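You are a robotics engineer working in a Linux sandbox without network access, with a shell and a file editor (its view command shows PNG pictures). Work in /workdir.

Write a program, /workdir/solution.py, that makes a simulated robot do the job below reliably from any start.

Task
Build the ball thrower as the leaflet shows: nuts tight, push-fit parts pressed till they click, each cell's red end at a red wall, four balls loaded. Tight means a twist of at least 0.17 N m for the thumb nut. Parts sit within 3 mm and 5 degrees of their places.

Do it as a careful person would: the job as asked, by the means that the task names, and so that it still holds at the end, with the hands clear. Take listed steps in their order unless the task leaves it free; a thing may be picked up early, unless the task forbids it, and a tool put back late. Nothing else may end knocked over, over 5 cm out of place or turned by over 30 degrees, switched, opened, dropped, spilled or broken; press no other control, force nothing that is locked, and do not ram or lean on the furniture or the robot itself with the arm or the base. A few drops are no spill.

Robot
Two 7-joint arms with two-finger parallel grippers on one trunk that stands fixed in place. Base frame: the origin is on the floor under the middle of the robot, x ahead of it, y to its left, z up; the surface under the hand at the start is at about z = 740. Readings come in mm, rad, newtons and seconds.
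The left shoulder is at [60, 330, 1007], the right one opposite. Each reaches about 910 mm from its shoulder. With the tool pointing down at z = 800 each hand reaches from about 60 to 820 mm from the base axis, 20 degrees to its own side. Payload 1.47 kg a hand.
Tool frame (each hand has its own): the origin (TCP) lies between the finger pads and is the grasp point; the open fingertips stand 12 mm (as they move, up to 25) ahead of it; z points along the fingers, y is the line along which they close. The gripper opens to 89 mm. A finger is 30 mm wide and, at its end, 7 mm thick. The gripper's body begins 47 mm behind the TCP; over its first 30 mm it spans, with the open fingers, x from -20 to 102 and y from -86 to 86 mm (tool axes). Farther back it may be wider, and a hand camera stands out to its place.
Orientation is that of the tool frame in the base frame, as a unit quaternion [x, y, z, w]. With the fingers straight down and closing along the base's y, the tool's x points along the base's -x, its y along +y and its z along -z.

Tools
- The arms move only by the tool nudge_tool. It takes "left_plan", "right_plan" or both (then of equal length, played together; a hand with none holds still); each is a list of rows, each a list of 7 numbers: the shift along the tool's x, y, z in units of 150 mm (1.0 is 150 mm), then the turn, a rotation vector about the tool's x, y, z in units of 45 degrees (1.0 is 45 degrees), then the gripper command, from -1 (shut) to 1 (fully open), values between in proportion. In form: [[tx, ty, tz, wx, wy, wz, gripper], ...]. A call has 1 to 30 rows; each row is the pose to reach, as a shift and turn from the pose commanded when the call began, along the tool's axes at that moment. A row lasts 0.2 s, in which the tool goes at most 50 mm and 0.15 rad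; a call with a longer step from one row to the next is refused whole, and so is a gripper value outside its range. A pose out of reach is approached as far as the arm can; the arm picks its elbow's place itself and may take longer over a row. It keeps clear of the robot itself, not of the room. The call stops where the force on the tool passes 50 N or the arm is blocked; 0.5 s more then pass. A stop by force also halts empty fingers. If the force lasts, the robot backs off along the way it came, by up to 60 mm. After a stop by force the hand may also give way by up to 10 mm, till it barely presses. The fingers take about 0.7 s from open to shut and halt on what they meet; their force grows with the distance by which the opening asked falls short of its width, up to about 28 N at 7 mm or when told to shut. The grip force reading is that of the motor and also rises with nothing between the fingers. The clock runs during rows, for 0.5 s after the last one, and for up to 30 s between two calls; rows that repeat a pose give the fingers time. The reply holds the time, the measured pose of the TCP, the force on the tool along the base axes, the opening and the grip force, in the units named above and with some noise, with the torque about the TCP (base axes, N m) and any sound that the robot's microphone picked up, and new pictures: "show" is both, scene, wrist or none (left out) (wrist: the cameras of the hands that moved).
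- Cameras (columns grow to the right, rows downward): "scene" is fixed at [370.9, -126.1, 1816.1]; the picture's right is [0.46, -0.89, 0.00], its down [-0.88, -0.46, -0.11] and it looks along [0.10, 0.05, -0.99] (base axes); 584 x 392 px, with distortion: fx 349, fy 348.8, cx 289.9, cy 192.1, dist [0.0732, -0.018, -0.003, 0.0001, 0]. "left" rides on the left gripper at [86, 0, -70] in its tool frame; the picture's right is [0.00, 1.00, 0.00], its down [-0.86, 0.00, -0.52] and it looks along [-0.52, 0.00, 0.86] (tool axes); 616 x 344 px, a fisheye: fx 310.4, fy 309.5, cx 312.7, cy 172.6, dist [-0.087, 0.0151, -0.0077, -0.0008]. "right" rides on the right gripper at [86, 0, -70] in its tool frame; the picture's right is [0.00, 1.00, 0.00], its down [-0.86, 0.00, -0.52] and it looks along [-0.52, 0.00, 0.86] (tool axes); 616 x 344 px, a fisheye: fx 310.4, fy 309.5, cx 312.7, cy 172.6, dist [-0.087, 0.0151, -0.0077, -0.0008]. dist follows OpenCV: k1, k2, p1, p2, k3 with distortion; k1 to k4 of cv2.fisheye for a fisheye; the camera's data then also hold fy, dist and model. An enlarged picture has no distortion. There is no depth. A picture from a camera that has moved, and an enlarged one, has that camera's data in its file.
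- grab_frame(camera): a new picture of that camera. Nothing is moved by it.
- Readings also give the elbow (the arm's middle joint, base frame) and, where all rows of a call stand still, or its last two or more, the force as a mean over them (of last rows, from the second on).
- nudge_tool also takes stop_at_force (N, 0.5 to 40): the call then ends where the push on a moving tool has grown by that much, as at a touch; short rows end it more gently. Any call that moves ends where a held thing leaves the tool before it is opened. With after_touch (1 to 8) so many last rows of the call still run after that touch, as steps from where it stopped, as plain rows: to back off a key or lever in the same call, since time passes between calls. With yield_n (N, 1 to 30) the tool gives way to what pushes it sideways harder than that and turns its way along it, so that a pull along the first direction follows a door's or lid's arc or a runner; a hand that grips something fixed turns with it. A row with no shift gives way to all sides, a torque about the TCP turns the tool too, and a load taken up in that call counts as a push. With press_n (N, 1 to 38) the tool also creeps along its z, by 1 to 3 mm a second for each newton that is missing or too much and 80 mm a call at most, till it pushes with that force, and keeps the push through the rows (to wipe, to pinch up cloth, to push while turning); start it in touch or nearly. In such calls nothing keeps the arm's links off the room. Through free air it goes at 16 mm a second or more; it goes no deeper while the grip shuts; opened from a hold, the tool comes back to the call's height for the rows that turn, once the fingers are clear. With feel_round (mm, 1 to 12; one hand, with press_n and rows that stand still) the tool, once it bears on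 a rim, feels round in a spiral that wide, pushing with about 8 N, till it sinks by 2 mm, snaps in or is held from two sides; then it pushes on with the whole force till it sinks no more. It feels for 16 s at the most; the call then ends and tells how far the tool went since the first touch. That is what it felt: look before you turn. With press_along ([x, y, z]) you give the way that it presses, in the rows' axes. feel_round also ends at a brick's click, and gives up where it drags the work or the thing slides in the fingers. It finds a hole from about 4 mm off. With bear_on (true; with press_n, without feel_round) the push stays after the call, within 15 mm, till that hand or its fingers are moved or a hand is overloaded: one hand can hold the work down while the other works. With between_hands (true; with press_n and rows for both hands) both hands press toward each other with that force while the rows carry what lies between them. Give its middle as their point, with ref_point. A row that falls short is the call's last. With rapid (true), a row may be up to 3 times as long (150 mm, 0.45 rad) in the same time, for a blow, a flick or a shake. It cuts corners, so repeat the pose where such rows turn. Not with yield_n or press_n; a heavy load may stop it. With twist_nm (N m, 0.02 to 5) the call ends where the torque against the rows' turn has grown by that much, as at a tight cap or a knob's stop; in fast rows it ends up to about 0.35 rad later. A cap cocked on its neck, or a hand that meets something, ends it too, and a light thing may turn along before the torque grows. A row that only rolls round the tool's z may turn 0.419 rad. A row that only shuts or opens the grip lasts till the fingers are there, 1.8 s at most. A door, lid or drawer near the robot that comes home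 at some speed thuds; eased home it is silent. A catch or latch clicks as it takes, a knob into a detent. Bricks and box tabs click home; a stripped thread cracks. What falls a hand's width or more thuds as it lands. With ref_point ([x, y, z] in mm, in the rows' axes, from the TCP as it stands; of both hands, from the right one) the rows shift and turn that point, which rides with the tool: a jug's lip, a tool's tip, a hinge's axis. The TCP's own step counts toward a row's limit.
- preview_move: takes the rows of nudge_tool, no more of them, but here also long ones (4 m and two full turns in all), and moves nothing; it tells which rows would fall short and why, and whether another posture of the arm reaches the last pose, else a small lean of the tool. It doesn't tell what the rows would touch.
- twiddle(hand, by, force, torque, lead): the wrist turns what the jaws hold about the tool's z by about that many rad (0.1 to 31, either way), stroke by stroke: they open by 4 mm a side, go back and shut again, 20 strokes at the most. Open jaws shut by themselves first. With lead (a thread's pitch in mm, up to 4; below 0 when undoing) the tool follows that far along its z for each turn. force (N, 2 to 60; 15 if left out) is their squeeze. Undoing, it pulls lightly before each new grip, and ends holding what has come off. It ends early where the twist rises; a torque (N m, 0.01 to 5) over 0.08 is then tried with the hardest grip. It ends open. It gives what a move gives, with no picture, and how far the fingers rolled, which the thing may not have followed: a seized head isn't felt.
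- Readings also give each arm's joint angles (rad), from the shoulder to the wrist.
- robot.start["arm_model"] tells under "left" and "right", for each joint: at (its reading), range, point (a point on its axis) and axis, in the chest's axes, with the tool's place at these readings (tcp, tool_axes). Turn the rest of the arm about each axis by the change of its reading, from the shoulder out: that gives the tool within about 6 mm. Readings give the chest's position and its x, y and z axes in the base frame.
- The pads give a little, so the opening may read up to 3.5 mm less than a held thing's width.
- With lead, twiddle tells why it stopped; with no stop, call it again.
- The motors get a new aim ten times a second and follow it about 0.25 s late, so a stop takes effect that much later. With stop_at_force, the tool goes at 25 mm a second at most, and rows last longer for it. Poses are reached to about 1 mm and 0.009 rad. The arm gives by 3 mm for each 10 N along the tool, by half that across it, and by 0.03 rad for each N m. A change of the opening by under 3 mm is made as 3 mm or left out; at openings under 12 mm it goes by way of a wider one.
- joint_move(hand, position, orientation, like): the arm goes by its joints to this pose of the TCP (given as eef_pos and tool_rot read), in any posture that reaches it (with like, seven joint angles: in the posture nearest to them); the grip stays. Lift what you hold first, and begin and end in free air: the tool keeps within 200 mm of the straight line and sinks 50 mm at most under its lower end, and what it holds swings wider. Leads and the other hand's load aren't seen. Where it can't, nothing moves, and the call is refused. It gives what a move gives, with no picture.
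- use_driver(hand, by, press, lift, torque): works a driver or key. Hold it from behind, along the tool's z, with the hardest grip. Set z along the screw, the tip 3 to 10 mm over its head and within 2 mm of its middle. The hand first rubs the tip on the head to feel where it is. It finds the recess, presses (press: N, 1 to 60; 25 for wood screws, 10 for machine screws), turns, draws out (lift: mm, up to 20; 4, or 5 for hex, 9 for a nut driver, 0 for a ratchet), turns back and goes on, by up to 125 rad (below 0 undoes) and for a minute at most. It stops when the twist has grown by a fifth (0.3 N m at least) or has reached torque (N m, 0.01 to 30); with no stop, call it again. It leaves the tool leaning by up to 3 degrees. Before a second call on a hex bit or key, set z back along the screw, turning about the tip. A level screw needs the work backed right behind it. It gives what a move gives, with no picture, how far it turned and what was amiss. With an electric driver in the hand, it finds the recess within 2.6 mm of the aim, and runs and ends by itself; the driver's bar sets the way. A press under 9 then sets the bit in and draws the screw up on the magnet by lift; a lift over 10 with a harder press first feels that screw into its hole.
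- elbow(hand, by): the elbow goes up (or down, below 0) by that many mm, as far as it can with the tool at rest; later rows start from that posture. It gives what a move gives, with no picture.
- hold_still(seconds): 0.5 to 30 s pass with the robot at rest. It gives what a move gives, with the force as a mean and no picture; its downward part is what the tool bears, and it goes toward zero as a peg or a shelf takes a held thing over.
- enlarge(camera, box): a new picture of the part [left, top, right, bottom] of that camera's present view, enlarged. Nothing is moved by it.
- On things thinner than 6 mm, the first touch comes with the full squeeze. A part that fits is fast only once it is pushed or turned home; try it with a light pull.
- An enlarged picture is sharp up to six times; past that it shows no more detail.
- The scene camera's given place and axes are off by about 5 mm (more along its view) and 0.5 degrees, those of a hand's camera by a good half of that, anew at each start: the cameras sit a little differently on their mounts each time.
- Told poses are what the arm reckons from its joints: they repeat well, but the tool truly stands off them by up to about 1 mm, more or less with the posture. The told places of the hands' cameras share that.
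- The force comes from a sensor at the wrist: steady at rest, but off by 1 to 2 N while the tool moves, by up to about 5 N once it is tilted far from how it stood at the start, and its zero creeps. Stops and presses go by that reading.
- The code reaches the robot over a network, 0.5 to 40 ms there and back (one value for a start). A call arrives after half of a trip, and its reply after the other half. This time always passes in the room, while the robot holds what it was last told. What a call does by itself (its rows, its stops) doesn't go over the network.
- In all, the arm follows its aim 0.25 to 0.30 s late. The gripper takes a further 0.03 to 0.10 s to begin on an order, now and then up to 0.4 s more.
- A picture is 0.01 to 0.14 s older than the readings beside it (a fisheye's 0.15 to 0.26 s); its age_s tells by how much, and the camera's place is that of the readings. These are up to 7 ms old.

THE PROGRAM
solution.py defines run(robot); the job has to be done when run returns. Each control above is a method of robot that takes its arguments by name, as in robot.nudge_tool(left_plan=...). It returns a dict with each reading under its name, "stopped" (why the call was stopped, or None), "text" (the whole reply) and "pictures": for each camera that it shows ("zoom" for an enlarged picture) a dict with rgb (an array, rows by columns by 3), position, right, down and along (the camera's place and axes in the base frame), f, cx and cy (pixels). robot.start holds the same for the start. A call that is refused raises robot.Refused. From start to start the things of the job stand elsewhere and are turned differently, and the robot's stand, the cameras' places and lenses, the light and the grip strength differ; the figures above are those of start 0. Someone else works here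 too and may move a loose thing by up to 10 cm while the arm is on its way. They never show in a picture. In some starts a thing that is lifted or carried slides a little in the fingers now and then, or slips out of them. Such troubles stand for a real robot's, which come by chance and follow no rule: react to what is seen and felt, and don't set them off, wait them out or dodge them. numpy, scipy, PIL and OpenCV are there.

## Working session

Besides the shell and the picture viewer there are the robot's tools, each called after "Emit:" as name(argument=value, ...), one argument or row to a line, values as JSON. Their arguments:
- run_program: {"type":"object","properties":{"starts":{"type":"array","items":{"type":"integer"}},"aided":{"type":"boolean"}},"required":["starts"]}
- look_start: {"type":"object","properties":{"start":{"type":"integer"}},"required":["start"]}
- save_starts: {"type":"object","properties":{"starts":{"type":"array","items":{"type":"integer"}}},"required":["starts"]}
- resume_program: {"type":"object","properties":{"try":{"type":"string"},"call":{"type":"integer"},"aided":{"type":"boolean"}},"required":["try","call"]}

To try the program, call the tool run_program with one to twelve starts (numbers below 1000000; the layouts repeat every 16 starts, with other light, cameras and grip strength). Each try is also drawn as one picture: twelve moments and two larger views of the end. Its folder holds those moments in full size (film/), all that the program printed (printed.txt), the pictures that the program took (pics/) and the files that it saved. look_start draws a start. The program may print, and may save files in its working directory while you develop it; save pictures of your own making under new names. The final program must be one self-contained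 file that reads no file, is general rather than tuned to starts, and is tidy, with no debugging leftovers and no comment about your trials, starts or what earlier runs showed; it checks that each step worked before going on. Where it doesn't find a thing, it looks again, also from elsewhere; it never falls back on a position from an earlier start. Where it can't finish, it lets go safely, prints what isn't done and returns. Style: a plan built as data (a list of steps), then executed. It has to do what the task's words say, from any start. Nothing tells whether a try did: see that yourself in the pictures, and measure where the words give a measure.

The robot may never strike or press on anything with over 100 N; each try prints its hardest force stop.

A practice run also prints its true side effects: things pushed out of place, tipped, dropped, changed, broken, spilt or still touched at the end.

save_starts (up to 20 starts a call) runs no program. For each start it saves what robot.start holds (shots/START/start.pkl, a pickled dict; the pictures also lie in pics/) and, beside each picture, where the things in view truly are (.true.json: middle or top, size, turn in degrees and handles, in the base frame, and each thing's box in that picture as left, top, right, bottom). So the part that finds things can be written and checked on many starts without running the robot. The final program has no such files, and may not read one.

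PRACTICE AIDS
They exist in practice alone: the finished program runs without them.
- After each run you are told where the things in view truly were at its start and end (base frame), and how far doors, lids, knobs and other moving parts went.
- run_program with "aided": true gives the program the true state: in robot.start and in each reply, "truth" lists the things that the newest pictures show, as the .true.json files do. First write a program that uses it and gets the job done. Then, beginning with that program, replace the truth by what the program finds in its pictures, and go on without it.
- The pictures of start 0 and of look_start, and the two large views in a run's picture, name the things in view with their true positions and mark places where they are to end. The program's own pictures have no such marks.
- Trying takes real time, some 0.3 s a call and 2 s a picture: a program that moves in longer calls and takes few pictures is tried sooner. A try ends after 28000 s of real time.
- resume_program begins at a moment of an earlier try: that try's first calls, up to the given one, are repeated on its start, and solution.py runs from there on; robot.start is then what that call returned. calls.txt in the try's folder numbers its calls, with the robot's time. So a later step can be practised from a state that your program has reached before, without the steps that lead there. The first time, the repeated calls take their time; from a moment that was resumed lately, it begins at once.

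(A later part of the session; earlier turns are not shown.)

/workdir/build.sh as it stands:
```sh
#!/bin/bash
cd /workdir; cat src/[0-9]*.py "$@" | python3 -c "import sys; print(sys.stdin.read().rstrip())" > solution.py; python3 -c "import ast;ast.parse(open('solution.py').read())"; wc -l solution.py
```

```bash
cd /workdir; cat src/40_arm.py src/55_moves.py
```

```text
# ---------------------------------------------------------------- the arms

FULL_OPENING = 88.8
CAMERA = Pose((86, 0, -70), turn(Y, -31.13) @ turn(Z, 90))


class Trouble(Exception):
    """Something did not go as planned; it may be tried again."""


class DeadEnd(Exception):
    """The job cannot be finished."""


def down(yaw=0.0, pitch=0.0):
    """The tool pointing down: at yaw 0 its camera is on the robot's side; a pitch below 0 leans the fingers away."""
    return turn(Z, yaw) @ np.diag([-1.0, 1.0, -1.0]) @ turn(Y, pitch)


def lean_and_yaw(R):
    """Splits a tool's orientation into its lean from straight down (a rotation vector) and its yaw."""
    lean = unit(np.cross(-Z, R[:, 2])) * np.radians(angle_between(-Z, R[:, 2]))
    upright = Rotation.from_rotvec(-lean).as_matrix() @ R
    return lean, float(np.degrees(np.arctan2(-upright[1, 0], -upright[0, 0])))


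class Arm:
    """One arm with its gripper and camera. aim is the pose that it was last told to keep."""

    def __init__(self, robot, side, readings):
        self.robot, self.side, self.readings = robot, side, readings
        self.sign = 1 if side == "left" else -1
        self.model = {key: np.array(value) for key, value in readings["arm_model"][side].items()}
        self.chest = Pose(readings["chest position"], np.transpose(readings["chest axes"]))
        self.shoulder = self.chest(self.model["point"][0])
        # The hand waits at rest. It comes and goes by the gate, so that the elbow never swings out to the side.
        self.rest = Pose(self.shoulder + (190, 25 * self.sign, 0), down(45 * self.sign))
        self.gate = Pose(self.shoulder + (420, -20 * self.sign, 0), self.rest.R)
        self.aim, self.opening = self.pose, min(self.width, FULL_OPENING)
        self.mount, self.calibrated, self.lens = Pose(), False, View(readings["pictures"][side])
        self.green = self.lens.mat
        self.clicked = False
        self.level = None   # the mat's height as this arm has felt it

    @property
    def pose(self):
        return Pose(self.readings[self.side + "_eef_pos"],
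                    Rotation.from_quat(self.readings[self.side + "_tool_rot"]).as_matrix())

    @property
    def width(self):
        return self.readings[self.side + "_grip_width"]

    @property
    def angles(self):
        return self.readings[self.side + "_joint angles"]

    @property
    def twist(self):
        """The torque about the tool's z."""
        return float(self.readings[self.side + "_moment"] @ self.pose.R[:, 2])

    def call(self, name, **arguments):
        try:
            reply = getattr(self.robot, name)(**arguments)
        except self.robot.Refused as refusal:
            raise Trouble(f"the {self.side} arm refused: {refusal}") from None
        self.readings.update(reply)
        for line in reply["text"].splitlines():
            if line.startswith("heard") and ("snap" in line or "pop" in line):
                self.clicked = line.rfind("snap") > line.rfind("pop")
            if "crack" in line or "leant" in line:
                print("Mind:", line)
        return reply

    def is_at(self, pose):
        off, askew = pose.gap(self.pose)
        return off < 6 and askew < 3

    @property
    def empty(self):
        return self.width < self.opening + 2

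    def holds(self, width):
        return not self.empty and 0.7 * width < self.width < width + 3

    def posture(self, tool):
        """The wrist's wind (0 to 360), bend and distance from the shoulder, and how far the elbow is behind that.

        A bend upward does not count: to get there the forearm would have to roll right over.
        """
        along = tool.R[..., 2]
        heel = forearm = tool.p - 247 * along - self.shoulder
        for _ in range(3):
            out = unit(forearm - along * dot(forearm, along)[..., None])
            wrist = heel - 76 * out
            stretch = np.linalg.norm(wrist, axis=-1, keepdims=True)
            dip = np.arccos(np.minimum(1, (351.2 ** 2 + stretch ** 2 - 297.6 ** 2) / (2 * 351.2 * stretch))) + 0.22
            forearm = np.cos(dip) * wrist + np.sin(dip) * stretch * unit(wrist * wrist[..., 2:] - Z * stretch ** 2)
        wind = np.degrees(np.arctan2(dot(out, tool.R[..., 1]), -dot(out, tool.R[..., 0])))
        upward = unit(Z * stretch ** 2 - forearm * forearm[..., 2:])
        bend = angle_between(forearm, along - upward * np.maximum(0, dot(along, upward))[..., None])
        behind = 351.2 * np.cos(np.arcsin(wrist[..., 2:] / stretch) - dip + 0.22)[..., 0] - np.hypot(wrist[..., 0], wrist[..., 1])
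        return (-self.sign * wind) % 360, bend, stretch[..., 0], behind

    def strain(self, tool):
        """How awkward these poses are for the arm; infinite where they are out of reach."""
        wind, bend, stretch, behind = self.posture(tool)
        possible = (230 < stretch) & (stretch < 636) & (14 < bend) & (bend < 165) & (8 < wind) & (wind < 345)
        off_other = np.linalg.norm((tool.p - 200 * tool.R[..., 2] - self.rest.p * (1, -1, 1))[..., :2], axis=-1)
        near_limits = np.maximum([(stretch - 620) / 10, (25 - bend) / 10, (35 - wind) / 8, (behind - 10) / 8,
                                  (300 - off_other) / 20], 0).sum(0)
        return np.where(possible & (off_other > 230), stretch / 300 + abs(wind - 70) / 150 + near_limits, np.inf)

    def upright_angles(self, tool):
        """The joint angles that reach that pose with the elbow straight above the line from shoulder to wrist."""
        way, goal = tool.p - self.shoulder, self.chest.inverse() * tool
        angles = np.array([-self.sign * np.arctan2(way[1], way[0]), 0.3, 0, 1.7, 0, 1.2,
                           np.radians(self.posture(tool)[0]) - np.pi])
        for _ in range(25):
            link, points, axes = Pose(), [], []
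            for point, axis, angle in zip(self.model["point"], self.model["axis"], angles - self.model["at"]):
                points.append(link(point))
                axes.append(link.R @ axis)
                link = link * Pose().changed(np.r_[0, 0, 0, axis * angle], point)
            tcp = link * Pose(self.model["tcp"], self.model["tool_axes"].T)
            miss = np.r_[(goal.p - tcp.p) / 300, Rotation.from_matrix(goal.R @ tcp.R.T).as_rotvec()]
            slopes = np.hstack([np.cross(axes, tcp.p - points) / 300, axes]).T * [1, 1, 0, 1, 1, 1, 1]
            angles += np.clip(slopes.T @ np.linalg.solve(slopes @ slopes.T + 0.003 * np.eye(6), miss), -0.3, 0.3)
        return angles

    def swing(self, goal):
        """Goes by the joints, which also sets the elbow upright again."""
        self.call("joint_move", hand=self.side, position=goal.p.tolist(), like=self.upright_angles(goal).tolist(),
                  orientation=Rotation.from_matrix(goal.R).as_quat().tolist())
        self.aim = self.pose

    def play(self, poses, **options):
        """One call of nudge_tool through these poses."""
        back, grip = self.aim.inverse(), float(np.clip(2 * self.opening / FULL_OPENING - 1, -1, 1))
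        rows = [[*(back(pose.p) / 150), *(Rotation.from_matrix(back.R @ pose.R).as_rotvec() * 4 / np.pi), grip]
                for pose in poses]
        reply = self.call("nudge_tool", **{self.side + "_plan": np.array(rows).tolist()}, **options)
        if reply["stopped"] or "press_n" in options or not self.is_at(poses[-1]):
            self.aim = self.pose
        else:
            self.aim = poses[-1].blend(self.pose, 0.4)
        return reply

    def move(self, *corners, pace=45.0, rest=0, **options):
        """Straight lines through the corners, pace mm a row; rest: rows to stand still at the end.

        Turning a tool that leans far makes the elbow drift aside, so in free air it goes in stages and sets that right.
        """
        ahead = [*corners, *corners[-1:] * rest]
        staged = not options and max(angle_between(pose.R[:, 2], -Z) for pose in (self.aim, *corners)) > 35
        while ahead:
            poses = list(in_steps([self.aim, *ahead], pace, 8))[1:]
            count = next((k for k, pose in enumerate(poses[:30]) if self.aim.gap(pose)[1] > (30 if staged else 165)), 30)
            reply = self.play(poses[:count], **options)
            ahead = [] if reply["stopped"] else poses[count:]
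            if staged and not reply["stopped"] and 0.2 < abs(self.angles[2]) < 0.8:
                self.swing(self.aim)
        return reply

    def go(self, *corners, **options):
        """A move through free air, which has to arrive; from a goal out of reach it goes back the way it came."""
        reply = self.move(*corners, **options)
        if not reply["stopped"] and not self.is_at(corners[-1]):
            reply = self.move(corners[-1], pace=10, rest=2)
        if reply["stopped"]:
            raise Trouble(f"the {self.side} hand did not arrive ({reply['stopped']})")
        if not self.is_at(corners[-1]):
            self.move(*corners[::-1], **options)
            raise Trouble(f"the {self.side} hand could not reach its goal")

    def creep(self, *corners, pace=3.0, force=4.0):
        """A slow move, reckoned from where the tool truly is, that ends at a touch. Tells whether there was one."""
        self.aim = self.pose
        return bool(self.move(*corners, pace=pace, stop_at_force=force)["stopped"])

    def press(self, force, feel=0):
        """Pushes straight down; the tool gives way sideways, or else feels round that far for a way in."""
        way = {"feel_round": feel} if feel else {"yield_n": 1.5}
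        self.play([self.aim] * 7, press_n=force, press_along=(self.aim.R.T @ -Z).tolist(), **way)

    def sweep(self, start, goal):
        """Corners from one pose to another that wind the wrist the way round that stays within its range.

        Where the tool would pass in line with the forearm, it goes by way of pointing down.
        """
        def between(count, speed):
            shares = np.linspace(0, 1, count + 1)[:, None]
            leans = np.maximum(0, 1 - speed * shares) * lean0 + np.maximum(0, 1 - speed * (1 - shares)) * lean1
            return Pose(start.p + shares * (goal.p - start.p), Rotation.from_rotvec(leans).as_matrix() @ down())

        (lean0, _), (lean1, _) = lean_and_yaw(start.R), lean_and_yaw(goal.R)
        wound, bends = np.degrees(self.angles[6]) + 180, self.posture(between(16, 1))[1]
        first, last = wound + wrap(self.posture(start)[0] - wound), self.posture(goal)[0]
        if bends.min() < min(35, bends[0] - 2, bends[-1] - 2):
            corners = between(12, 2)
        else:
            corners = between(int(abs(last - first) / 60 + 3 * np.linalg.norm(lean1 - lean0)) + 1, 1)
        spins = self.sign * (self.posture(corners)[0] - np.linspace(first, last, len(corners.p)))
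        return [corner * Pose(R=turn(Z, spin)) for corner, spin in zip(corners, spins)][1:]

    def roll_room(self):
        """How far (rad) the wrist can still roll backward and forward."""
        wound = -self.sign * self.angles[6]
        return -2.8 - wound, 2.8 - wound

    def roll(self, angle, sink=0.0, pace=0.41, **options):
        """Rolls the tool about its z (rad) while it sinks along it."""
        count = int(abs(angle) / pace) + 1
        shares = np.arange(1, count + 1) / count
        return self.play([self.aim * Pose(share * sink * Z, turn(Z, np.degrees(share * angle))) for share in shares],
                         **options)

    def grip(self, opening):
        self.opening = opening
        aim = self.aim
        self.play([aim])
        self.aim = aim

    @property
    def fingers(self):
        return hand_shape(round(self.width), False), self.pose

    def calibrate(self, view):
        """Finds the open fingers in a picture, which tells where the camera truly sits."""
        view.camera = view.told
        tool = view.told * CAMERA.inverse()
        seen, support = fit(view, hand_shape(FULL_OPENING, False), tool, (3, 3, 3, 0.3, 0.3, 0.3), reach=9, axes=tool.R)
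        if support > 0.4:
            self.mount, self.calibrated = Pose((tool.p - seen.p) @ view.told.R), True
        view.camera = view.told * self.mount

    def look(self):
        view = View(self.call("grab_frame", camera=self.side)["pictures"][self.side], self.mount, self.green)
        self.green = view.mat
        return view

    def look_at(self, points):
        """An enlarged picture that holds these points."""
        pixels = self.lens.project(points, self.pose * CAMERA * self.mount)
        pixels = np.clip(pixels, 0, self.lens.size)
        size = np.clip(np.ptp(pixels, axis=0), 90, 300)
        low = np.clip((pixels.min(0) + pixels.max(0) - size) / 2, 0, self.lens.size - size)
        reply = self.call("enlarge", camera=self.side, box=[int(edge) for edge in (*low, *(low + size))])
        return View(reply["pictures"]["zoom"], self.mount, self.green)


# ---------------------------------------------------------------- choosing poses and ways for the hands

def cheapest(costs, surcharge, tries=24):
    """The least cost and its index, once surcharge(index) is added; that is worked out only where it matters."""
    best = (np.inf, None)
    for place in np.argsort(costs, axis=None)[:tries]:
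        index = np.unravel_index(place, costs.shape)
        if costs[index] >= best[0]:
            break
        best = min(best, (costs[index] + surcharge(index), index), key=lambda option: option[0])
    return best


def arched(way, lift, slope):
    """The way with each pose lifted by that much at least, and so that it rises and falls no steeper than the slope."""
    apart = np.linalg.norm(way.p[:, None, :2] - way.p[:, :2], axis=-1)
    return Pose(np.c_[way.p[:, :2], (way.p[:, 2] + lift - slope * apart).max(1)], way.R)


def low_wrist(tools):
    """The middle of the arm's wrist at these poses of the tool, should it hang as low as it can."""
    along = tools.R[..., 2]
    return tools.p - 247 * along + 76 * unit(along * along[..., 2:] - Z)


def undersides(way, opening, thinned):
    """Points of the hand, and under the wrist, at each pose of a way."""
    ring = [(0, 0, -55), *(turn(Z, yaw) @ (45, 0, -40) for yaw in range(0, 360, 60))]
    return np.hstack([way.each(hand_shape(round(opening)).points[::thinned]), low_wrist(way)[:, None] + ring])


@functools.lru_cache(maxsize=None)
def holds(kind, count):
    """The ways to hold a part by its first grips: the tool's poses in its frame, their widths and their costs."""
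    found, frames = [], {"x": turn(Z, 90), "y": np.eye(3), "z": turn(X, 90)}
    for (order, grip), flip, pitch, aside in itertools.product(
            enumerate(kind.grips[:count]), (0, 180), range(-180, 180, 10), (0, -5, 5, -9, 9)):
        R = frames[grip.axis] @ down(flip, pitch)
        for rank, depth in enumerate(grip.depths if kind.period == 360 or grip.axis == "z" or not flip else ()):
            pose = Pose(grip.point + R @ [aside, 0, depth - finger_reach(grip.width)], R)
            if clearance(pose(hand_shape(round(grip.width + 3)).points), [(kind.shape, Pose())], 1) > 0.5:
                found.append((pose, grip.width, 0.5 * order + 0.8 * rank + abs(aside) / 8))
    poses, widths, costs = zip(*found)
    return Pose.stack(poses), np.array(widths), np.array(costs)


@dataclass
class Grasp:
    """A way to carry a part from the pose source to the pose target; hold is the tool's pose in the part's frame."""
    cost: float = np.inf
    arm: Arm = None
    hold: Pose = None
    width: float = 0
    opening: float = 0    # of the fingers on their way to it
    source: Pose = None
    target: Pose = None

    @property
    def lean(self):
        """How far the tool leans at the target (degrees)."""
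        return angle_between((self.target * self.hold).R[:, 2], -Z)


class Planner:
    def __init__(self, bench, arms):
        self.bench, self.arms = bench, arms

    def strain(self, arm, tools):
        """The arm's strain at these poses, and more where hand or forearm is beside the mat: a wall may stand there."""
        bulk = self.bench.mat.inverse()(tools.each(np.array([(25, 0, -80), (0, 0, -400)])))
        beside = abs(bulk[..., 0]).max(-1) - self.bench.mat_size[0] / 2
        return arm.strain(tools) + np.where(beside < 40, np.maximum(0, beside + 25) / 15, np.inf)

    def crowding(self, tool, openings, solids, held=None):
        """How tight the room is for the hand on its way down to that pose; infinite if it would touch something.

        held: the solid that it grips there, which the open fingers have to pass.
        """
        bench, hands = self.bench, [tool(hand_shape(round(opening)).points) for opening in openings]
        if held and clearance(np.vstack([hands[-1][::2] + rise * Z for rise in (7, 15, 30, 50)]), [held], 1) < 0.5:
            return np.inf
        if clearance(low_wrist(tool)[None], solids, 60) < 60:
            return np.inf
        points = np.vstack(hands)
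        near_leaflet = max(0, bench.into_leaflet(points[::5]).max())
        points = points[points[:, 2] < bench.level + 250]
        room = clearance(np.vstack([points, points[::3] + 20 * Z, points[::3] + 45 * Z]), solids)
        return np.inf if room < 0.6 or near_leaflet > 50 else 3 / room - 3 / 8 + near_leaflet / 8

    def effort(self, arm, tools, widths, rise, floor, slack=0):
        """What it costs the arm to stand at these poses and that far above them, with the fingers widths apart.

        Where the fingertips would reach under the floor, by slack at most, the part has to be let go from higher up.
        """
        height, (nod, roll, dip) = tools.p[..., 2] - floor, np.moveaxis(tools.R[..., 2, :], -1, 0)
        tips = height + dip * (finger_reach(widths) - 0.6) - 15.6 * abs(nod) - (widths / 2 + 6) * abs(roll)
        body = height + np.minimum(111 * nod - 61 * dip - 16 * abs(roll), -55 * nod - 78 * dip - 51 * abs(roll))
        possible = (dip < -0.48) & (abs(roll) < 0.3) & (tips > 0.6 - slack) & (body > 6 + np.minimum(tips, 0))
        strain = np.full(dip.shape, np.inf)
        strain[possible] = np.maximum(self.strain(arm, tools[possible]), arm.strain(tools[possible].raised(rise)))
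        return strain + np.degrees(np.arccos(np.clip(-dip, -1, 1))) / 15 + 5 * abs(roll) + np.maximum(0, -tips) / 2

    def grasp(self, arms, part, poses, targets, step=None, afterwards=None):
        """The best way for one of the arms to take the part from one of these poses to one of the targets.

        With a step, the target is its seat; else they are places on the mat, and afterwards is what each costs later on.
        """
        if not (poses and targets):
            return Grasp()
        kind, level, solids = part.kind, self.bench.level, self.bench.obstacles(part)
        hold, widths, own = holds(kind, 1 if step else None)
        sources = Pose.stack([each for pose in poses for each in kind.likenesses(Pose(pose.p) if kind is BALL else pose)])
        tools = sources[None] * hold[:, None]
        floor = min(level, poses[0](kind.shape.points)[:, 2].min() + 1.5)
        picks = np.array([self.effort(arm, tools, widths[:, None], 45, floor) for arm in arms])
        for missed in part.missed:
            alike = (abs(tools.R[..., 1] @ missed.R[:, 1]) > 0.85) & (tools.R[..., 2] @ missed.R[:, 2] > 0.93)
            picks += 4 * alike * np.maximum(0, 1 - np.linalg.norm(tools.p - missed.p, axis=-1) / 30)
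        usable = np.isfinite(picks).any((0, 2))
        hold, widths, own, picks = hold[usable], widths[usable], own[usable], picks[:, usable]
        ends = [kind.likenesses(target) for target in targets]
        later = 0 if afterwards is None else np.repeat(afterwards, [len(each) for each in ends])
        ends, rise = Pose.stack(sum(ends, [])), step.entry + 12 if step else 20
        tools = ends[None] * hold[:, None]
        puts = np.array([self.effort(arm, tools, widths[:, None], rise, level, 6) for arm in arms]) + later
        least, chosen = own + picks.min(-1) + puts.min(-1), {}

        @functools.lru_cache(maxsize=None)
        def tightness(poses, k, way, gaps):
            return self.crowding(poses[k] * hold[way], widths[way] + (0, gaps), solids, (kind.shape, poses[k]))

        def surcharge(index):
            for gaps, extra in ((14, 0), (7, 2)):
                pick, source = cheapest(picks[index], lambda k: tightness(sources, k, index[1], gaps))
                if source is not None:
                    put, end = cheapest(puts[index], lambda k: tightness(ends, k, index[1], 8))
                    chosen[index] = source, end, gaps
                    return own[index[1]] + extra + pick + put - least[index]
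            return np.inf

        cost, index = cheapest(least, surcharge, 400)
        if index is None:
            return Grasp()
        (source, end, gaps), width = chosen[index], widths[index[1]]
        return Grasp(cost, arms[index[0]], hold[index[1]], width, width + gaps, sources[source], ends[end])

    def ease(self, part, pose, grasp):
        """What it would cost to take the part at that pose in the way of the grasp."""
        tools, solids = Pose.stack(part.kind.likenesses(pose)) * grasp.hold, self.bench.solids(part)
        return cheapest(self.effort(grasp.arm, tools, grasp.width, 45, self.bench.level),
                        lambda k: self.crowding(tools[k], (grasp.width + 14,), solids), 4)[0]

    def relay(self, part, step, seat, direct):
        """A grasp that sets the part down on the mat, in the place and the way up that leave the least to do.

        It works back from the seat: first the way up that the part has there, then those that are a quarter turn from it.
        """
        kind, goals, costs = part.kind, [], []
        for R in sorted(rests(kind), key=kind.tilt):
            if kind.tilt(R) > kind.tilt(part.pose.R) + (1 if direct.arm else 45):
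                break
            yaws = range(0, 360, 30) if kind.period or abs(R[2, 2]) < 0.9 else [0]
            places = [resting(kind.shape, turn(Z, yaw) @ R, spot, self.bench.level)
                      for spot in self.bench.free_spots(part, R) for yaw in yaws]
            onward = [self.grasp([arm], part, places, goals, None, costs) if goals else self.grasp([arm], part, places, [seat], step)
                      for arm in self.arms]
            onward = [each for each in onward if each.arm and (goals or not direct.arm or each.lean + 15 <= direct.lean)]
            if onward:
                eased = [(place, min(self.ease(part, place, each) + each.cost for each in onward)) for place in places]
                eased = [(each.source, each.cost + 9) for each in onward] + [each for each in eased if each[1] < np.inf]
                places, later = map(list, zip(*eased))
                grasp = self.grasp(self.arms, part, [part.pose], places, None, later)
                if grasp.arm:
                    return grasp
                goals, costs = goals + places, costs + later
            elif not goals:
                break
        return Grasp()

    def next_move(self, step, patient):
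        """The part to take for that step, the grasp, and whether that brings it to its seat.

        If patient, it would rather be set down and taken afresh than be fitted with a leaning hand.
        """
        seat = self.bench.base.pose * step.handover
        parts = sorted(self.bench.those("loose", kind=step.kind), key=lambda part: step.kind.tilt(part.pose.R))
        parts = [part for part in parts if self.bench.over_base(part.middle)] or parts
        part, direct = min(((part, self.grasp(self.arms, part, [part.pose], [seat], step)) for part in parts),
                           key=lambda option: option[1].cost)
        if not direct.arm or patient and direct.lean > 15 and step.kind is not BALL:
            relay = self.relay(part, step, seat, direct)
            if relay.arm:
                return part, relay, False
        return part, direct, True

    def drag(self, part):
        """An arm, a pose in which its shut fingertips touch the part's top, and a shift toward more room."""
        points, solids = part.pose(part.kind.shape.points), self.bench.solids(part)
        top = points[points[:, 2] > points[:, 2].max() - 1].mean(0)
        shifts = [turn(Z, yaw) @ (25, 0, 0) for yaw in range(0, 360, 20)]
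        room = [clearance(points[::3] + shift + 6 * Z, solids) + clearance(top[None] + shift, solids, 50) / 10
                - max(0, self.bench.off_mat(top + shift) + 30) / 5 for shift in shifts]
        shift = shifts[np.argsort(room)[-1 - len(part.missed) % 5]]
        tools = Pose.stack([Pose(top + finger_reach(0) * Z, down(yaw)) for yaw in range(0, 360, 15)])
        return *self.stand(tools, 0, solids, costs=2 - 2 * abs(tools.R[..., 0] @ unit(shift))), shift

    def bare_place(self, part, grasp, held):
        """The tool's pose in which the held part would rest on the bare mat near by, or else where it came from."""
        arm, turns = grasp.arm, ((grasp.arm.aim * held).R, grasp.source.R)
        places = [resting(part.kind.shape, R, spot, self.bench.level) for R in turns for spot in self.bench.free_spots(part, R)]
        tools = Pose.stack([grasp.source, *places]) * held.inverse()
        costs = np.r_[20, np.linalg.norm(tools.p[1:] - arm.aim.p, axis=-1) / 60]
        return self.stand(tools, grasp.width + 8, self.bench.solids(), [arm], costs)[1]

    def stand(self, tools, opening, solids, arms=None, costs=0.0):
        """The best arm and the best of the poses for a hand to stand at."""
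        arms = arms or self.arms
        efforts = np.array([self.strain(arm, tools) + costs for arm in arms])
        _, index = cheapest(efforts, lambda index: self.crowding(tools[index[1:]], (opening,), solids), 60)
        if index is None:
            raise Trouble("neither hand can get there")
        return arms[index[0]], tools[index[1:]]

    def viewpoint(self, point, distance, avoid=(), arms=None, along=None):
        """An arm and a pose from which its camera sees the point well, from another side than the cameras to avoid."""
        sight = CAMERA.p + distance * np.array([-0.326, 0, 0.946])
        turns = [down(yaw, pitch) for yaw in range(0, 360, 15) for pitch in (-30, -15, 0, 15, 30)]
        tools = Pose.stack([Pose(point - R @ sight, R) for R in turns])
        rays = unit(tools.R @ (sight - CAMERA.p))
        costs = angle_between(rays, -Z) / 40 if along is None else angle_between(rays, along) / 8
        costs = costs + angle_between(tools.R[..., 2], -Z) / 40
        for eye in avoid:
            costs = costs + np.maximum(0, 30 - angle_between(rays, point - eye)) / 10
        return self.stand(tools, FULL_OPENING, self.bench.solids(), arms, costs)

    def fingertips(self, part, arms=None):
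        """An arm and a pose in which its fingertips touch the part where it can be pressed."""
        x, z, gap = part.step.top
        point = self.bench.base.pose(np.add(part.step.place, (x, 0, z + self.bench.misfit(part, part.step)[1])))
        turns = [down(yaw, pitch) for yaw in range(0, 360, 15) for pitch in (0, -10, 10, -20, 20, -30, 30)]
        tools = Pose.stack([Pose(point - R @ (-14 * np.sign(R[2, 0].round(3)), 0, finger_reach(gap) - 0.6), R) for R in turns])
        return self.stand(tools, gap, self.bench.solids(part), arms, angle_between(tools.R[..., 2], -Z) / 5)

    def route(self, arm, goal):
        """Corners of an empty hand's way to the goal. It gives the loose things a wide berth: they may have been moved."""
        way = in_steps([arm.aim, *arm.sweep(arm.aim, goal)], 25, 15)
        hand = undersides(way, arm.opening, 5)
        lift = (self.bench.skyline(28, 124)(hand) + 17 - hand[..., 2]).max(1)
        arch = arched(way, np.maximum(lift, 0), 0.5)
        return [arch[0], *arch, arch[-1], goal]

    def carry(self, arm, goal, shape, held):
        """Corners of the way on which a held shape is least high over the mat and least long over other things.

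        Each way tried steps aside into a lane, follows that, and steps to the goal; it turns on one of these legs.
        """
        bench, start, skyline = self.bench, arm.aim, self.bench.skyline(18, 18)
        turns, across = [start.R, *(corner.R for corner in arm.sweep(start, goal))], bench.mat.R[:, 1]

        def laid_out(out, back, turning, thinned):
            places = [start.p, start.p + out * across, goal.p + back * across, goal.p]
            corners = [*(Pose(place, start.R) for place in places[:turning]),
                       *map(Pose, np.linspace(places[turning], places[turning + 1], len(turns)), turns),
                       *(Pose(place, goal.R) for place in places[turning + 2:])]
            way = in_steps([a for a, b in zip(corners, corners[1:]) if max(a.gap(b)) > 0.01] + [goal], 17, 8)
            load = way.each(held(spread_over(shape.points, 600 // thinned)))
            body = np.hstack([load, undersides(way, arm.width, 3 * thinned)])
            lift, covered = (skyline(body) + 12 - body[..., 2]).max(1), skyline(load).max(1) > bench.level + 9
            lift[[0, -1]] = np.maximum(lift[[0, -1]], (17, 0))
            for k in np.flatnonzero(covered[:-1] & covered[1:])[::-1]:
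                lift[k] = max(lift[k], lift[k + 1] + way.p[k + 1, 2] - way.p[k, 2])
            arch = arched(way, lift, 5)
            fall = load[..., 2].min(1) + arch.p[:, 2] - way.p[:, 2] - bench.level
            risk = (fall * (1 + 2 * covered) + 15 * np.minimum(self.strain(arm, arch), 500)
                    + 3 * np.maximum(0, bench.off_mat(load.mean(1)) + 20)
                    + 10 * np.maximum(0, bench.into_leaflet(body).max(1)))
            return risk.sum() + risk[1:] @ abs(np.diff(arch.p[:, 2])) / 17, arch

        best = min(itertools.product(range(-120, 121, 40), range(-150, 151, 50), range(3)),
                   key=lambda choice: laid_out(*choice, 8)[0])
        arch = laid_out(*best, 1)[1]
        return [arch[0], *arch, arch[-1], goal]
```

```bash
cd /workdir; cat src/60_work.py
```

```text
# ---------------------------------------------------------------- the work

@dataclass
class Load:
    """A part in a hand."""
    part: Thing
    grasp: Grasp
    pose: Pose            # in the tool's frame
    support: float = 0    # the share of its edges that showed when it was gripped

    @property
    def shape(self):
        """The part's shape as it looks in the fingers."""
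        kind, share = self.part.kind, (self.grasp.arm.width + 0.7) / self.grasp.width
        return Squashed(kind.shape, self.pose.R[1], share) if kind in (WHEEL, BALL) else kind.shape

    @property
    def spin(self):
        """How far (degrees) it may turn about the tool's z; the feeder is held by its round collar."""
        return 3.5 if self.part.kind is FEEDER else 0.45


class Builder:
    def __init__(self, robot):
        readings = dict(robot.start)
        self.arms = [Arm(robot, side, readings) for side in ("left", "right")]
        self.bench = Bench()
        self.planner = Planner(self.bench, self.arms)
        self.load = None
        self.stood = None     # where the base stood before anything pushed it
        self.wary = False     # after a mishap the hands come down slowly, ready for a touch
        self.lookout = None   # the arm, and its pose in the base's frame, from which the balls are counted
        self.empty = None     # how green the balls' places looked from there before any was loaded

    # ---- moving about

    def withdraw(self, arm):
        """Takes a hand to its gate, and sets the elbow upright."""
        if not arm.is_at(arm.rest) and (arm.aim.p[2] < arm.gate.p[2] - 40 or self.bench.those("fitted")):
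            arm.move(*self.planner.route(arm, arm.gate))
        arm.swing(arm.gate)

    def park(self, arm):
        if not arm.is_at(arm.rest):
            self.withdraw(arm)
            arm.swing(arm.rest)

    def travel(self, arm, goal, opening=None):
        """Takes a hand to the goal, with the other one out of its way; with no opening given it carries the load."""
        self.park(self.arms[arm.sign > 0])
        if opening is None:
            arm.go(*self.planner.carry(arm, goal, self.load.part.kind.shape, self.load.pose), pace=18, rest=2)
            if not arm.holds(self.load.grasp.width):
                raise Trouble("it has slipped in the fingers")
        else:
            if arm.is_at(arm.rest) or abs(arm.angles[2]) > 0.45:
                self.withdraw(arm)
            arm.opening = min(opening, FULL_OPENING)
            way = self.planner.route(arm, goal)
            if self.wary and way[-2].gap(goal)[0] > 3:
                arm.go(*way[:-1])
                arm.go(goal, pace=5, stop_at_force=6)
            else:
                arm.go(*way, rest=2)

    # ---- looking about

    def look_round(self, arm, tumbled):
        view = arm.look()
        if not arm.calibrated and arm.opening == FULL_OPENING:
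            arm.calibrate(view)
        self.bench.note_mat(view)
        self.bench.forget_gone(view, arm.fingers)
        self.bench.discover(arm, view, tumbled)

    def search(self, places, tumbled, enough):
        """Looks at one place after another, each a point and the distance to see it from, till enough() is true."""
        eyes = []
        for point, distance in places:
            if enough():
                return
            try:
                arm, tool = self.planner.viewpoint(point, distance, [eye for at, eye in eyes if np.allclose(at, point)])
                eyes.append((point, tool(CAMERA.p)))
                self.travel(arm, tool, FULL_OPENING)
            except Trouble:
                continue
            self.look_round(arm, tumbled)

    def mat_points(self, xs, ys):
        return [self.bench.mat([*(self.bench.mat_size / 2 * (x, y)), 0]) for y in ys for x in xs]

    def survey(self):
        """Finds the mat, and on it the base and all the parts."""
        bench = self.bench
        for arm in self.arms:
            arm.calibrate(arm.lens)
            bench.note_mat(arm.lens)
            self.withdraw(arm)
            bench.note_mat(arm.look())
        if bench.mat is None:
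            raise DeadEnd("the mat is nowhere to be seen")
        places = [(point, 340) for point in self.mat_points((0, -0.6, 0.6), (0,))]
        places += [(point, 270) for point in self.mat_points((0.6, 0, -0.6), (-0.5, 0.5))]
        self.search(places, False, lambda: not bench.missing())
        bench.pegs = [spacer.middle[:2] for spacer in bench.those("loose", kind=SPACER)]

    def gauge(self, arm):
        """Touches the base between the motors' cups, which tells the mat's height, and sets the arm's camera right by it."""
        bench, spot, reach = self.bench, np.array([0, -50, DECK]), finger_reach(0) - 0.6
        tools = Pose.stack([Pose(bench.base.pose(spot) + (reach + 8) * Z, down(yaw)) for yaw in range(0, 360, 15)])
        _, tool = self.planner.stand(tools, 0, bench.solids(), [arm])
        self.travel(arm, tool.raised(25), 0)
        view = arm.look_at(bench.base.corners())
        bench.measure_base(view, spot, [arm.fingers])
        touched = arm.creep(tool, tool.raised(-16), force=3)
        level = arm.pose.p[2] - reach - DECK
        arm.go(tool.raised(25), pace=15)
        if not touched or level > bench.level + 7:
            bench.base.state = "lost"
            raise Trouble("the fingertips did not meet the base's top")
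        bench.set_level(level)
        shift = bench.measure_base(view, spot, [(hand_shape(0, False), tool.raised(25))])
        arm.mount, arm.level = view.told.inverse() * view.camera.shifted(shift), level
        bench.set_level(np.mean([each.level for each in self.arms if each.level]))

    def find(self, kind):
        """Makes sure that a loose thing of that kind is known: else looks all over the mat and round it."""
        def found():
            return self.bench.those("loose", kind=kind)

        places = [(point, 300) for point in self.mat_points((0, -0.6, 0.6), (0,)) * 2]
        places += [(point, 230) for point in self.mat_points((0.9, 0.45, 0, -0.45, -0.9), (-0.6, 0.6))]
        places += [(point, 280) for point in self.mat_points((1.3, 0.5, -0.5, -1.3), (-1.4,)) + self.mat_points((-1.3, 1.3), (0.5,))]
        self.search(places, True, found)
        if not found():
            raise DeadEnd(f"no {kind.name} is to be seen")

    # ---- taking and leaving parts

    def locate(self, arm, part):
        """Measures a loose part anew from where the hand is, unless something hides it from there."""
        bench, others = self.bench, [arm.fingers, *self.bench.solids(part)]
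        view = arm.look_at(part.corners(10))
        if agreement(view, *part.solid, others)[1] < 0.2:
            return
        seen = bench.measure(view, part.kind, part.pose, others)
        if not seen.sure:
            seen = bench.identify(view, part.kind, part.pose, rests(part.kind), others)
        if not seen.likely:
            part.state = "lost"
            raise Trouble(f"the {part.kind.name} is not where it was")
        part.pose, part.flat = part.kind.nearest(seen.pose, part.pose), seen.flat

    def pick(self, part, grasp):
        """Grips the part, unless it turns out to lie so differently that the grasp has to be chosen anew."""
        arm, kind, openings = grasp.arm, part.kind, (grasp.width, grasp.opening)
        tool, part.pose = grasp.source * grasp.hold, grasp.source
        lowest = tool(hand_shape(round(openings[1])).points)[:, 2].min()
        self.travel(arm, tool.raised(part.pose(kind.shape.points)[:, 2].max() + 15 - lowest), openings[1])
        self.look_round(arm, False)
        if part.state == "lost":
            raise Trouble(f"the {kind.name} is not where it was")
        if part.pose.gap(grasp.source)[0] > 20:
            return False
        self.locate(arm, part)
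        tool = part.pose * grasp.hold
        moved, turned = part.pose.gap(grasp.source)
        if moved > 6 or turned > 8 or self.planner.crowding(tool, openings, self.bench.obstacles(part)) == np.inf:
            return False
        arm.creep(tool.raised(arm.pose.p[2] - tool.p[2] - 5), tool, pace=5, force=6)
        if arm.pose.gap(tool)[0] > 6:
            raise Trouble(f"the fingers met something on their way to the {kind.name}")
        arm.grip(kind.shut)
        if not arm.holds(grasp.width):
            arm.grip(openings[1])
            raise Trouble(f"the fingers did not close on the {kind.name}")
        held = arm.pose.inverse() * part.pose
        held.p[1] = (held * grasp.hold).inverse()(held.p)[1]
        part.state, part.home, self.load = "held", False, Load(part, grasp, held)
        loose = 0.05 if part.flat else 1
        pose, self.load.support = fit(arm.look_at(part.corners(10)), self.load.shape, arm.pose * held,
                                      (1.5, 1.5, loose, loose, loose, self.load.spin), [arm.fingers, *self.bench.solids()])
        self.load.pose = arm.pose.inverse() * pose
        return True

    def drag(self, part):
        """Draws a part that cannot be gripped where it lies a little way aside, with the fingertips on its top."""
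        arm, tool, shift = self.planner.drag(part)
        part.missed.append(tool.raised(100))
        self.travel(arm, tool.raised(20), 0)
        if arm.creep(tool.raised(5), tool.raised(-5), pace=2, force=3):
            arm.creep(arm.pose.shifted(shift), force=6)
        arm.move(arm.aim.raised(35), pace=15, rest=2)
        part.state = "lost"
        raise Trouble(f"the {part.kind.name} could not be gripped where it lay")

    def slide_base(self, goal):
        """Draws the base over the mat to that pose, by the feeder's socket."""
        base, width = self.bench.base, 37
        point = base.pose((0, 6, DECK + 2)) + finger_reach(width) * Z
        tools = Pose.stack([Pose(point, down(base.pose.heading + yaw)) for yaw in range(0, 360, 90)])
        arm, tool = self.planner.stand(tools, width + 10, self.bench.solids())
        self.travel(arm, tool.raised(25), width + 10)
        if not arm.creep(tool):
            arm.grip(0)
            if arm.holds(width):
                arm.creep(goal * base.pose.inverse() * arm.pose, force=18)
                self.bench.set_base(goal.p, goal.heading)
            arm.grip(width + 10)
        arm.move(arm.aim.raised(35), pace=15, rest=2)
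        base.state = "lost"

    def check_load(self, view):
        """Measures how the part sits in the fingers; it may have slid since it was gripped."""
        load, arm = self.load, self.load.grasp.arm
        guess, others = arm.pose * load.pose, [arm.fingers, *self.bench.solids()]
        pose, support = fit(view, load.shape, guess, (1.5, 1, 0.05, 0.3, 0.05, load.spin), others, axes=arm.pose.R)
        if pose.gap(guess)[0] > 0.6 or support < 0.8 * load.support:
            slid, better = fit(view, load.shape, guess, (3, 1, 4, 0.5, 5, load.spin), others, 8, arm.pose.R)
            pose = slid if better > support + 0.03 else pose
        load.part.pose, load.pose = pose, arm.pose.inverse() * pose

    def release(self):
        """Opens the fingers and lifts them clear."""
        load, arm = self.load, self.load.grasp.arm
        arm.grip(load.grasp.width + 8)
        load.part.state, load.part.pose, self.load = "loose", arm.pose * load.pose, None
        arm.move(arm.aim.raised(35), pace=15, rest=2)

    def lay_down(self, target):
        load, arm = self.load, self.load.grasp.arm
        self.travel(arm, target.raised(20) * load.pose.inverse())
        self.check_load(arm.look_at((arm.pose * load.pose)(load.part.kind.shape.corners(15))))
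        arm.creep(target.raised(12) * load.pose.inverse(), target.raised(-6) * load.pose.inverse(), force=3)
        self.release()

    def shed(self):
        """Sets the load down on the bare mat by feel alone: it may hang well below where it was gripped."""
        load, arm = self.load, self.load.grasp.arm
        hanging = arm.aim.inverse() * (arm.aim * load.pose).raised(-35)
        tool = self.planner.bare_place(load.part, load.grasp, load.pose)
        arm.go(*self.planner.carry(arm, tool.raised(50), load.part.kind.shape, hanging), pace=18, rest=2)
        arm.creep(tool.raised(-6), force=3)
        self.release()
        load.part.state = "lost"

    # ---- fitting parts

    def look_at_seat(self, arm, part, step):
        """A picture of the part and of the base round its seat, in which the base is measured anew."""
        around = self.bench.base.pose(np.add(step.place, 50 * np.array([X, Y, -X, -Y])) * (1, 1, 0) + DECK * Z)
        view = arm.look_at(np.vstack([part.corners(10), around]))
        self.bench.measure_base(view, np.array(step.place), [arm.fingers, part.solid], part)
        return view

    def tuck_in(self, arm, step, seat, goal):
        """Sets one end of a cell in first and slides it to its wall, so that the other end clears the other wall."""
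        def tilted(along, back, height=step.entry - 5):
            return goal.changed(np.r_[height * Z - back * along, np.cross(Z, along) * np.radians(9)], seat.p + 32 * along - 5 * Z)

        along = min((seat.R[:, 2], -seat.R[:, 2]), key=lambda along: arm.strain(tilted(along, 0)))
        arm.creep(tilted(along, 3, step.entry + 3))
        arm.creep(tilted(along, 3), force=3)
        arm.creep(tilted(along, -4), pace=0.5, force=2)
        goal = goal.shifted(((arm.pose.p - tilted(along, 0).p) @ along - 0.4) * along)
        arm.creep(goal.raised(step.entry - 5), pace=1)
        return goal

    def insert(self, arm, step, seat, feel):
        """Lowers the held part into its seat, feeling that far round if it stands on a rim. Tells whether it went in."""
        goal = seat * self.load.pose.inverse()

        def height():
            return arm.pose.p[2] - goal.p[2]

        def outside():
            if not (arm.clicked or arm.holds(self.load.grasp.width)):
                raise Trouble("it has slipped in the fingers")
            return height() > step.inside and not arm.clicked

        if step.kind is CELL:
            goal = self.tuck_in(arm, step, seat, goal)
            arm.creep(goal.raised(-2), pace=2)
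        elif not arm.creep(goal.raised(step.entry + 6), goal.raised(step.entry + 3)):
            arm.creep(goal.raised(step.entry + 1.5), goal.raised(-2), pace=3 if step.entry > 20 else 2)
        if height() > step.entry + 3:
            return False
        while outside():
            before = height()
            arm.press(7)
            if height() > before - 1:
                break
            if outside():
                arm.creep(arm.pose.raised(-2 - height()))
        if outside():
            arm.press(22 if step.finish == "push" else 10, feel)
        if step.finish == "push" and not outside() and not arm.clicked:
            arm.press(22)
        went_in = not outside()
        arm.press(1)
        return went_in

    def fit_load(self, step):
        """Carries the held part to its seat, sets it in and lets go."""
        load, arm, part = self.load, self.load.grasp.arm, self.load.part
        for feel in (2, 3.5, 5):
            seat = part.kind.nearest(self.bench.base.pose * step.handover, load.grasp.target)
            self.travel(arm, seat.raised(step.entry + 9) * load.pose.inverse())
            part.pose = arm.pose * load.pose
            self.check_load(self.look_at_seat(arm, part, step))
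            seat, arm.clicked = part.kind.nearest(self.bench.base.pose * step.handover, part.pose), False
            if step.fall:
                return self.drop_in(step, seat)
            if self.insert(arm, step, seat, feel):
                break
            arm.go(arm.pose.raised(step.entry + 9 - (arm.pose * load.pose).p[2] + seat.p[2]), pace=5)
        else:
            self.bench.base.state = "lost"
            raise Trouble("it would not go in")
        self.release()
        part.home = arm.clicked or step.finish == "rest"
        self.inspect(arm, part, step)

    def inspect(self, arm, part, step):
        """Checks that the part is in its seat, if need be from other sides. Returns its height over its place."""
        bench, kind, eyes = self.bench, part.kind, []
        guess = bench.base.pose.inverse() * kind.nearest(bench.base.pose * step.seat, part.pose)
        guess = guess.raised(np.clip(bench.misfit(part, step)[1], 0, step.inside))
        for _ in range(3):
            if eyes:
                arm, tool = self.planner.viewpoint(part.middle, 170, eyes)
                self.travel(arm, tool, FULL_OPENING)
            view, others = self.look_at_seat(arm, part, step), [arm.fingers, *bench.solids(part)]
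            eyes.append(view.camera.p)
            pose, support = fit(view, kind.shape, bench.base.pose * guess, (0.5, 0.5, 3, 1, 1, 1), others, 6)
            seen = Sighting(kind, pose, False, support, *agreement(view, kind.shape, pose, others))
            if seen.likely:
                part.state, part.pose, part.flat = "loose", pose, False
                if bench.seated(step) is part:
                    return bench.misfit(part, step)[1]
        part.state, part.home = "loose" if seen.likely else "lost", False
        raise Trouble("it is not in its seat")

    def press_home(self, part):
        """Presses a part that sits in its seat with the fingertips, till it clicks or sinks no more."""
        arm, tool = self.planner.fingertips(part)
        self.travel(arm, tool.raised(25), part.step.top[2])
        self.inspect(arm, part, part.step)
        _, tool = self.planner.fingertips(part, [arm])
        self.travel(arm, tool.raised(8), part.step.top[2])
        arm.clicked = False
        if not arm.creep(tool.raised(4), tool.raised(-5), pace=2):
            raise Trouble("the fingertips did not meet it")
        for force in (30, 37):
            if not arm.clicked:
                arm.press(force)
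        arm.press(1)
        arm.move(arm.aim.raised(35), pace=15, rest=2)
        if not arm.clicked:
            print(f"{part.step.name}: no click was heard, so its height has to tell")
        part.home = self.inspect(arm, part, part.step) < (3 if arm.clicked else 1.5)

    def screw_home(self, part):
        """Turns a nut down its stud stroke by stroke, and then till it is tight."""
        grip, step = NUT.grips[0], part.step

        def gripping(yaw):
            return Pose(part.pose(grip.point) + (finger_reach(grip.width) - 5) * Z, down(yaw))

        arm, tool = self.planner.stand(Pose.stack([gripping(yaw) for yaw in range(0, 360, 15)]), grip.width + 9,
                                       self.bench.solids(part))
        self.travel(arm, tool.raised(20), grip.width + 9)
        for _ in range(16):
            arm.roll(arm.roll_room()[0])
            arm.play([arm.aim] * 2)
            tool = arm.pose
            height = self.inspect(arm, part, step)
            if arm.pose.gap(tool)[0] > 5:
                return
            arm.creep(gripping(lean_and_yaw(tool.R)[1]), pace=5, force=6)
            arm.grip(0)
            if not arm.holds(grip.width):
                arm.grip(grip.width + 9)
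                raise Trouble("the fingers did not close on it")
            stroke = arm.roll_room()[1]
            if arm.roll(stroke, sink=stroke / (2 * np.pi) + 0.5 * (height > 5.5), twist_nm=0.25)["stopped"]:
                arm.play([arm.aim] * 3)
                for _ in range(8):
                    if -arm.twist < TIGHT and arm.roll_room()[1] > 0:
                        arm.roll(0.08, pace=0.03)
            twist = -arm.twist
            arm.grip(grip.width + 9)
            if twist >= TIGHT:
                print(f"{step.name}: tightened with {twist:.2f} N m")
                arm.move(arm.aim.raised(30), pace=15, rest=2)
                part.home = self.inspect(arm, part, step) < 2
                return
        raise Trouble("it does not come tight")

    # ---- loading the balls

    def look_at_tube(self):
        """How green each ball's place looks from the front."""
        bench, base = self.bench, self.bench.base.pose
        if self.lookout is None:
            arm, tool = self.planner.viewpoint(base((0, 6, 135)), 220, along=base.R @ (0, 0.77, -0.64))
            self.lookout = arm, base.inverse() * tool
        arm, tool = self.lookout
        self.travel(arm, base * tool, FULL_OPENING)
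        view, others = arm.look(), [arm.fingers, *bench.solids(*bench.those("fitted", kind=BALL))]
        return {step: greenness(view, base(step.place), others) for step in PLAN if step.fall}

    def count_balls(self):
        """Takes a lost ball as loaded for each of the places that has turned greener since it was empty."""
        for step, green in self.look_at_tube().items():
            lost = self.bench.those("lost", kind=BALL)
            if lost and green > self.empty[step] + 0.09 and not self.done(step):
                ball = lost[0]
                ball.state, ball.pose, ball.step, ball.home = "fitted", self.bench.base.pose * step.seat, step, True

    def drop_in(self, step, handover):
        """Lets the held ball fall into the funnel."""
        ball = self.load.part
        self.load.grasp.arm.creep(handover * self.load.pose.inverse())
        self.release()
        ball.state = "lost"
        self.count_balls()
        if not self.done(step):
            raise Trouble("it is not to be seen in the thrower")

    # ---- the plan

    def let_go(self):
        """Puts down what is still in a hand, and lifts the hands clear. A spacer would topple off its peg."""
        load = self.load
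        if load:
            arm = load.grasp.arm
            try:
                if arm.holds(load.grasp.width) and load.part.kind is not SPACER:
                    self.lay_down(load.grasp.source)
                elif not arm.empty:
                    self.shed()
            finally:
                if self.load and arm.empty:
                    load.part.state, load.part.pose, self.load = "lost", arm.pose * load.pose, None
                if not self.load and load.part.kind is not BALL:
                    self.bench.base.state = "lost"
        for arm in self.arms:
            if arm.aim.p[2] < self.bench.level + 150:
                arm.move(arm.aim.raised(35), pace=15)

    def recover(self):
        """After a mishap: frees the hand, and looks for what has gone or may have been pushed round where it was last."""
        self.let_go()
        for thing in self.bench.those("lost"):
            if thing.pose:
                spot = np.r_[thing.middle[:2], self.bench.level]
                self.search([(spot, 250), (spot, 320)], True, lambda: thing.kind not in self.bench.missing())
        if self.empty and BALL in self.bench.missing():
            self.count_balls()

    def bring(self, step, patient):
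        """Brings a part for the step to its seat, or else a stage nearer to it."""
        part, grasp, direct = self.planner.next_move(step, patient)
        if not grasp.arm and self.bench.base.pose.gap(self.stood)[0] > 15:
            goal, self.stood = self.stood, None
            return self.slide_base(goal)
        if not grasp.arm or len(part.missed) % 5 == 4:
            self.drag(part)
        try:
            if self.pick(part, grasp):
                self.fit_load(step) if direct else self.lay_down(grasp.target)
                part.missed.clear()
        except Trouble:
            if self.load is None or grasp.arm.holds(grasp.width):
                part.missed.append(grasp.source * grasp.hold)
            if part.state == "loose":
                part.state = "lost"
            raise

    def advance(self, step, patient):
        """Does the next thing that the step needs."""
        self.find(BASE)
        self.stood = self.stood or self.bench.base.pose
        for arm in self.arms[::-1]:
            if arm.level is None:
                self.gauge(arm)
        if step.fall and self.empty is None:
            self.empty = self.look_at_tube()
        part = self.bench.seated(step)
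        if part is None:
            self.find(step.kind)
            self.bring(step, patient)
        elif step.finish == "screw":
            self.screw_home(part)
        elif step.top:
            self.press_home(part)
        else:
            part.home = True

    def done(self, step):
        return any(part.step is step and part.home for part in self.bench.those("fitted"))

    def carry_out(self, step):
        mishap = self.wary = False
        for attempt in range(24):
            try:
                if mishap:
                    self.recover()
                if self.done(step):
                    break
                mishap = False
                self.advance(step, patient=attempt % 8 < 6)
            except Trouble as trouble:
                print(f"{step.name}: {trouble}")
                mishap = self.wary = True
        if not self.done(step):
            raise DeadEnd(f"giving up on the {step.name}")
        print(f"{step.name}: done")
        part = self.bench.seated(step)
        part.pose = part.kind.nearest(self.bench.base.pose * step.seat, part.pose)

    def build(self, plan):
        try:
            self.survey()
            for step in plan:
                self.carry_out(step)
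        except (Trouble, DeadEnd) as trouble:
            print(trouble)
        for tidy in (self.let_go, *(functools.partial(self.park, arm) for arm in self.arms)):
            try:
                tidy()
            except Trouble as trouble:
                print(trouble)
        undone = [step.name for step in plan if not self.done(step)]
        print("Not done: " + ", ".join(undone) if undone else "The thrower is built and loaded.")


def run(robot):
    Builder(robot).build(PLAN)
```

```bash
cd /workdir; tail -5 runs/044_start13/printed.txt; tail -8 runs/044_start13/log.txt | cut -c1-200; cp -r src dev/src_044; ./build.sh; cp solution.py dev/solution_044.py; wc -l solution.py; python3 -c "import ast,sys; ast.parse(open('solution.py').read())"; python3 -m pyflakes solution.py 2>&1 | head; grep -n "log(\|open(" solution.py | head
```

```text
right motor: done
left spacer: the left hand did not arrive (dropped for the test)
left spacer: done
right spacer: the left hand did not arrive (dropped for the test)
right spacer: done
     #290 [538.6]  {'press_n': 1, 'yield_n': 1.5} p [595.2 -61.  805. ] F [-0.6  0.5  1.1] M [-0.1  -0.1   0.01] w 14.4 | 
      pressed to [-0.22  0.02  1.56 -0.33 -0.23 -0.  ]
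  inserted True clicked False off [-0.22  0.02  1.56 -0.33 -0.23 -0.  ]
  #293 base [-0.17  0.32 -0.14] camera dz -2.5 sup 0.63 0.64 level 748.5
  #293 [541.1] inspect fitted [-0.22  0.01  0.09 -0.26  0.16  0.  ] sup 0.69 (1.05) match 0.68 view 0.93
PRINT right spacer: done
CAPPED
END 542.5 real 1351 cpu 137
2326 solution.py
2326 solution.py
python3.13: No module named pyflakes
606:        logs = np.log(self.blurred(0.7 if self.model else 1.5) + 8)
637:        across, downward = (cv2.Sobel(np.log(self.blurred(1.5) + 25), -1, *axis) for axis in ((1, 0), (0, 1)))
```

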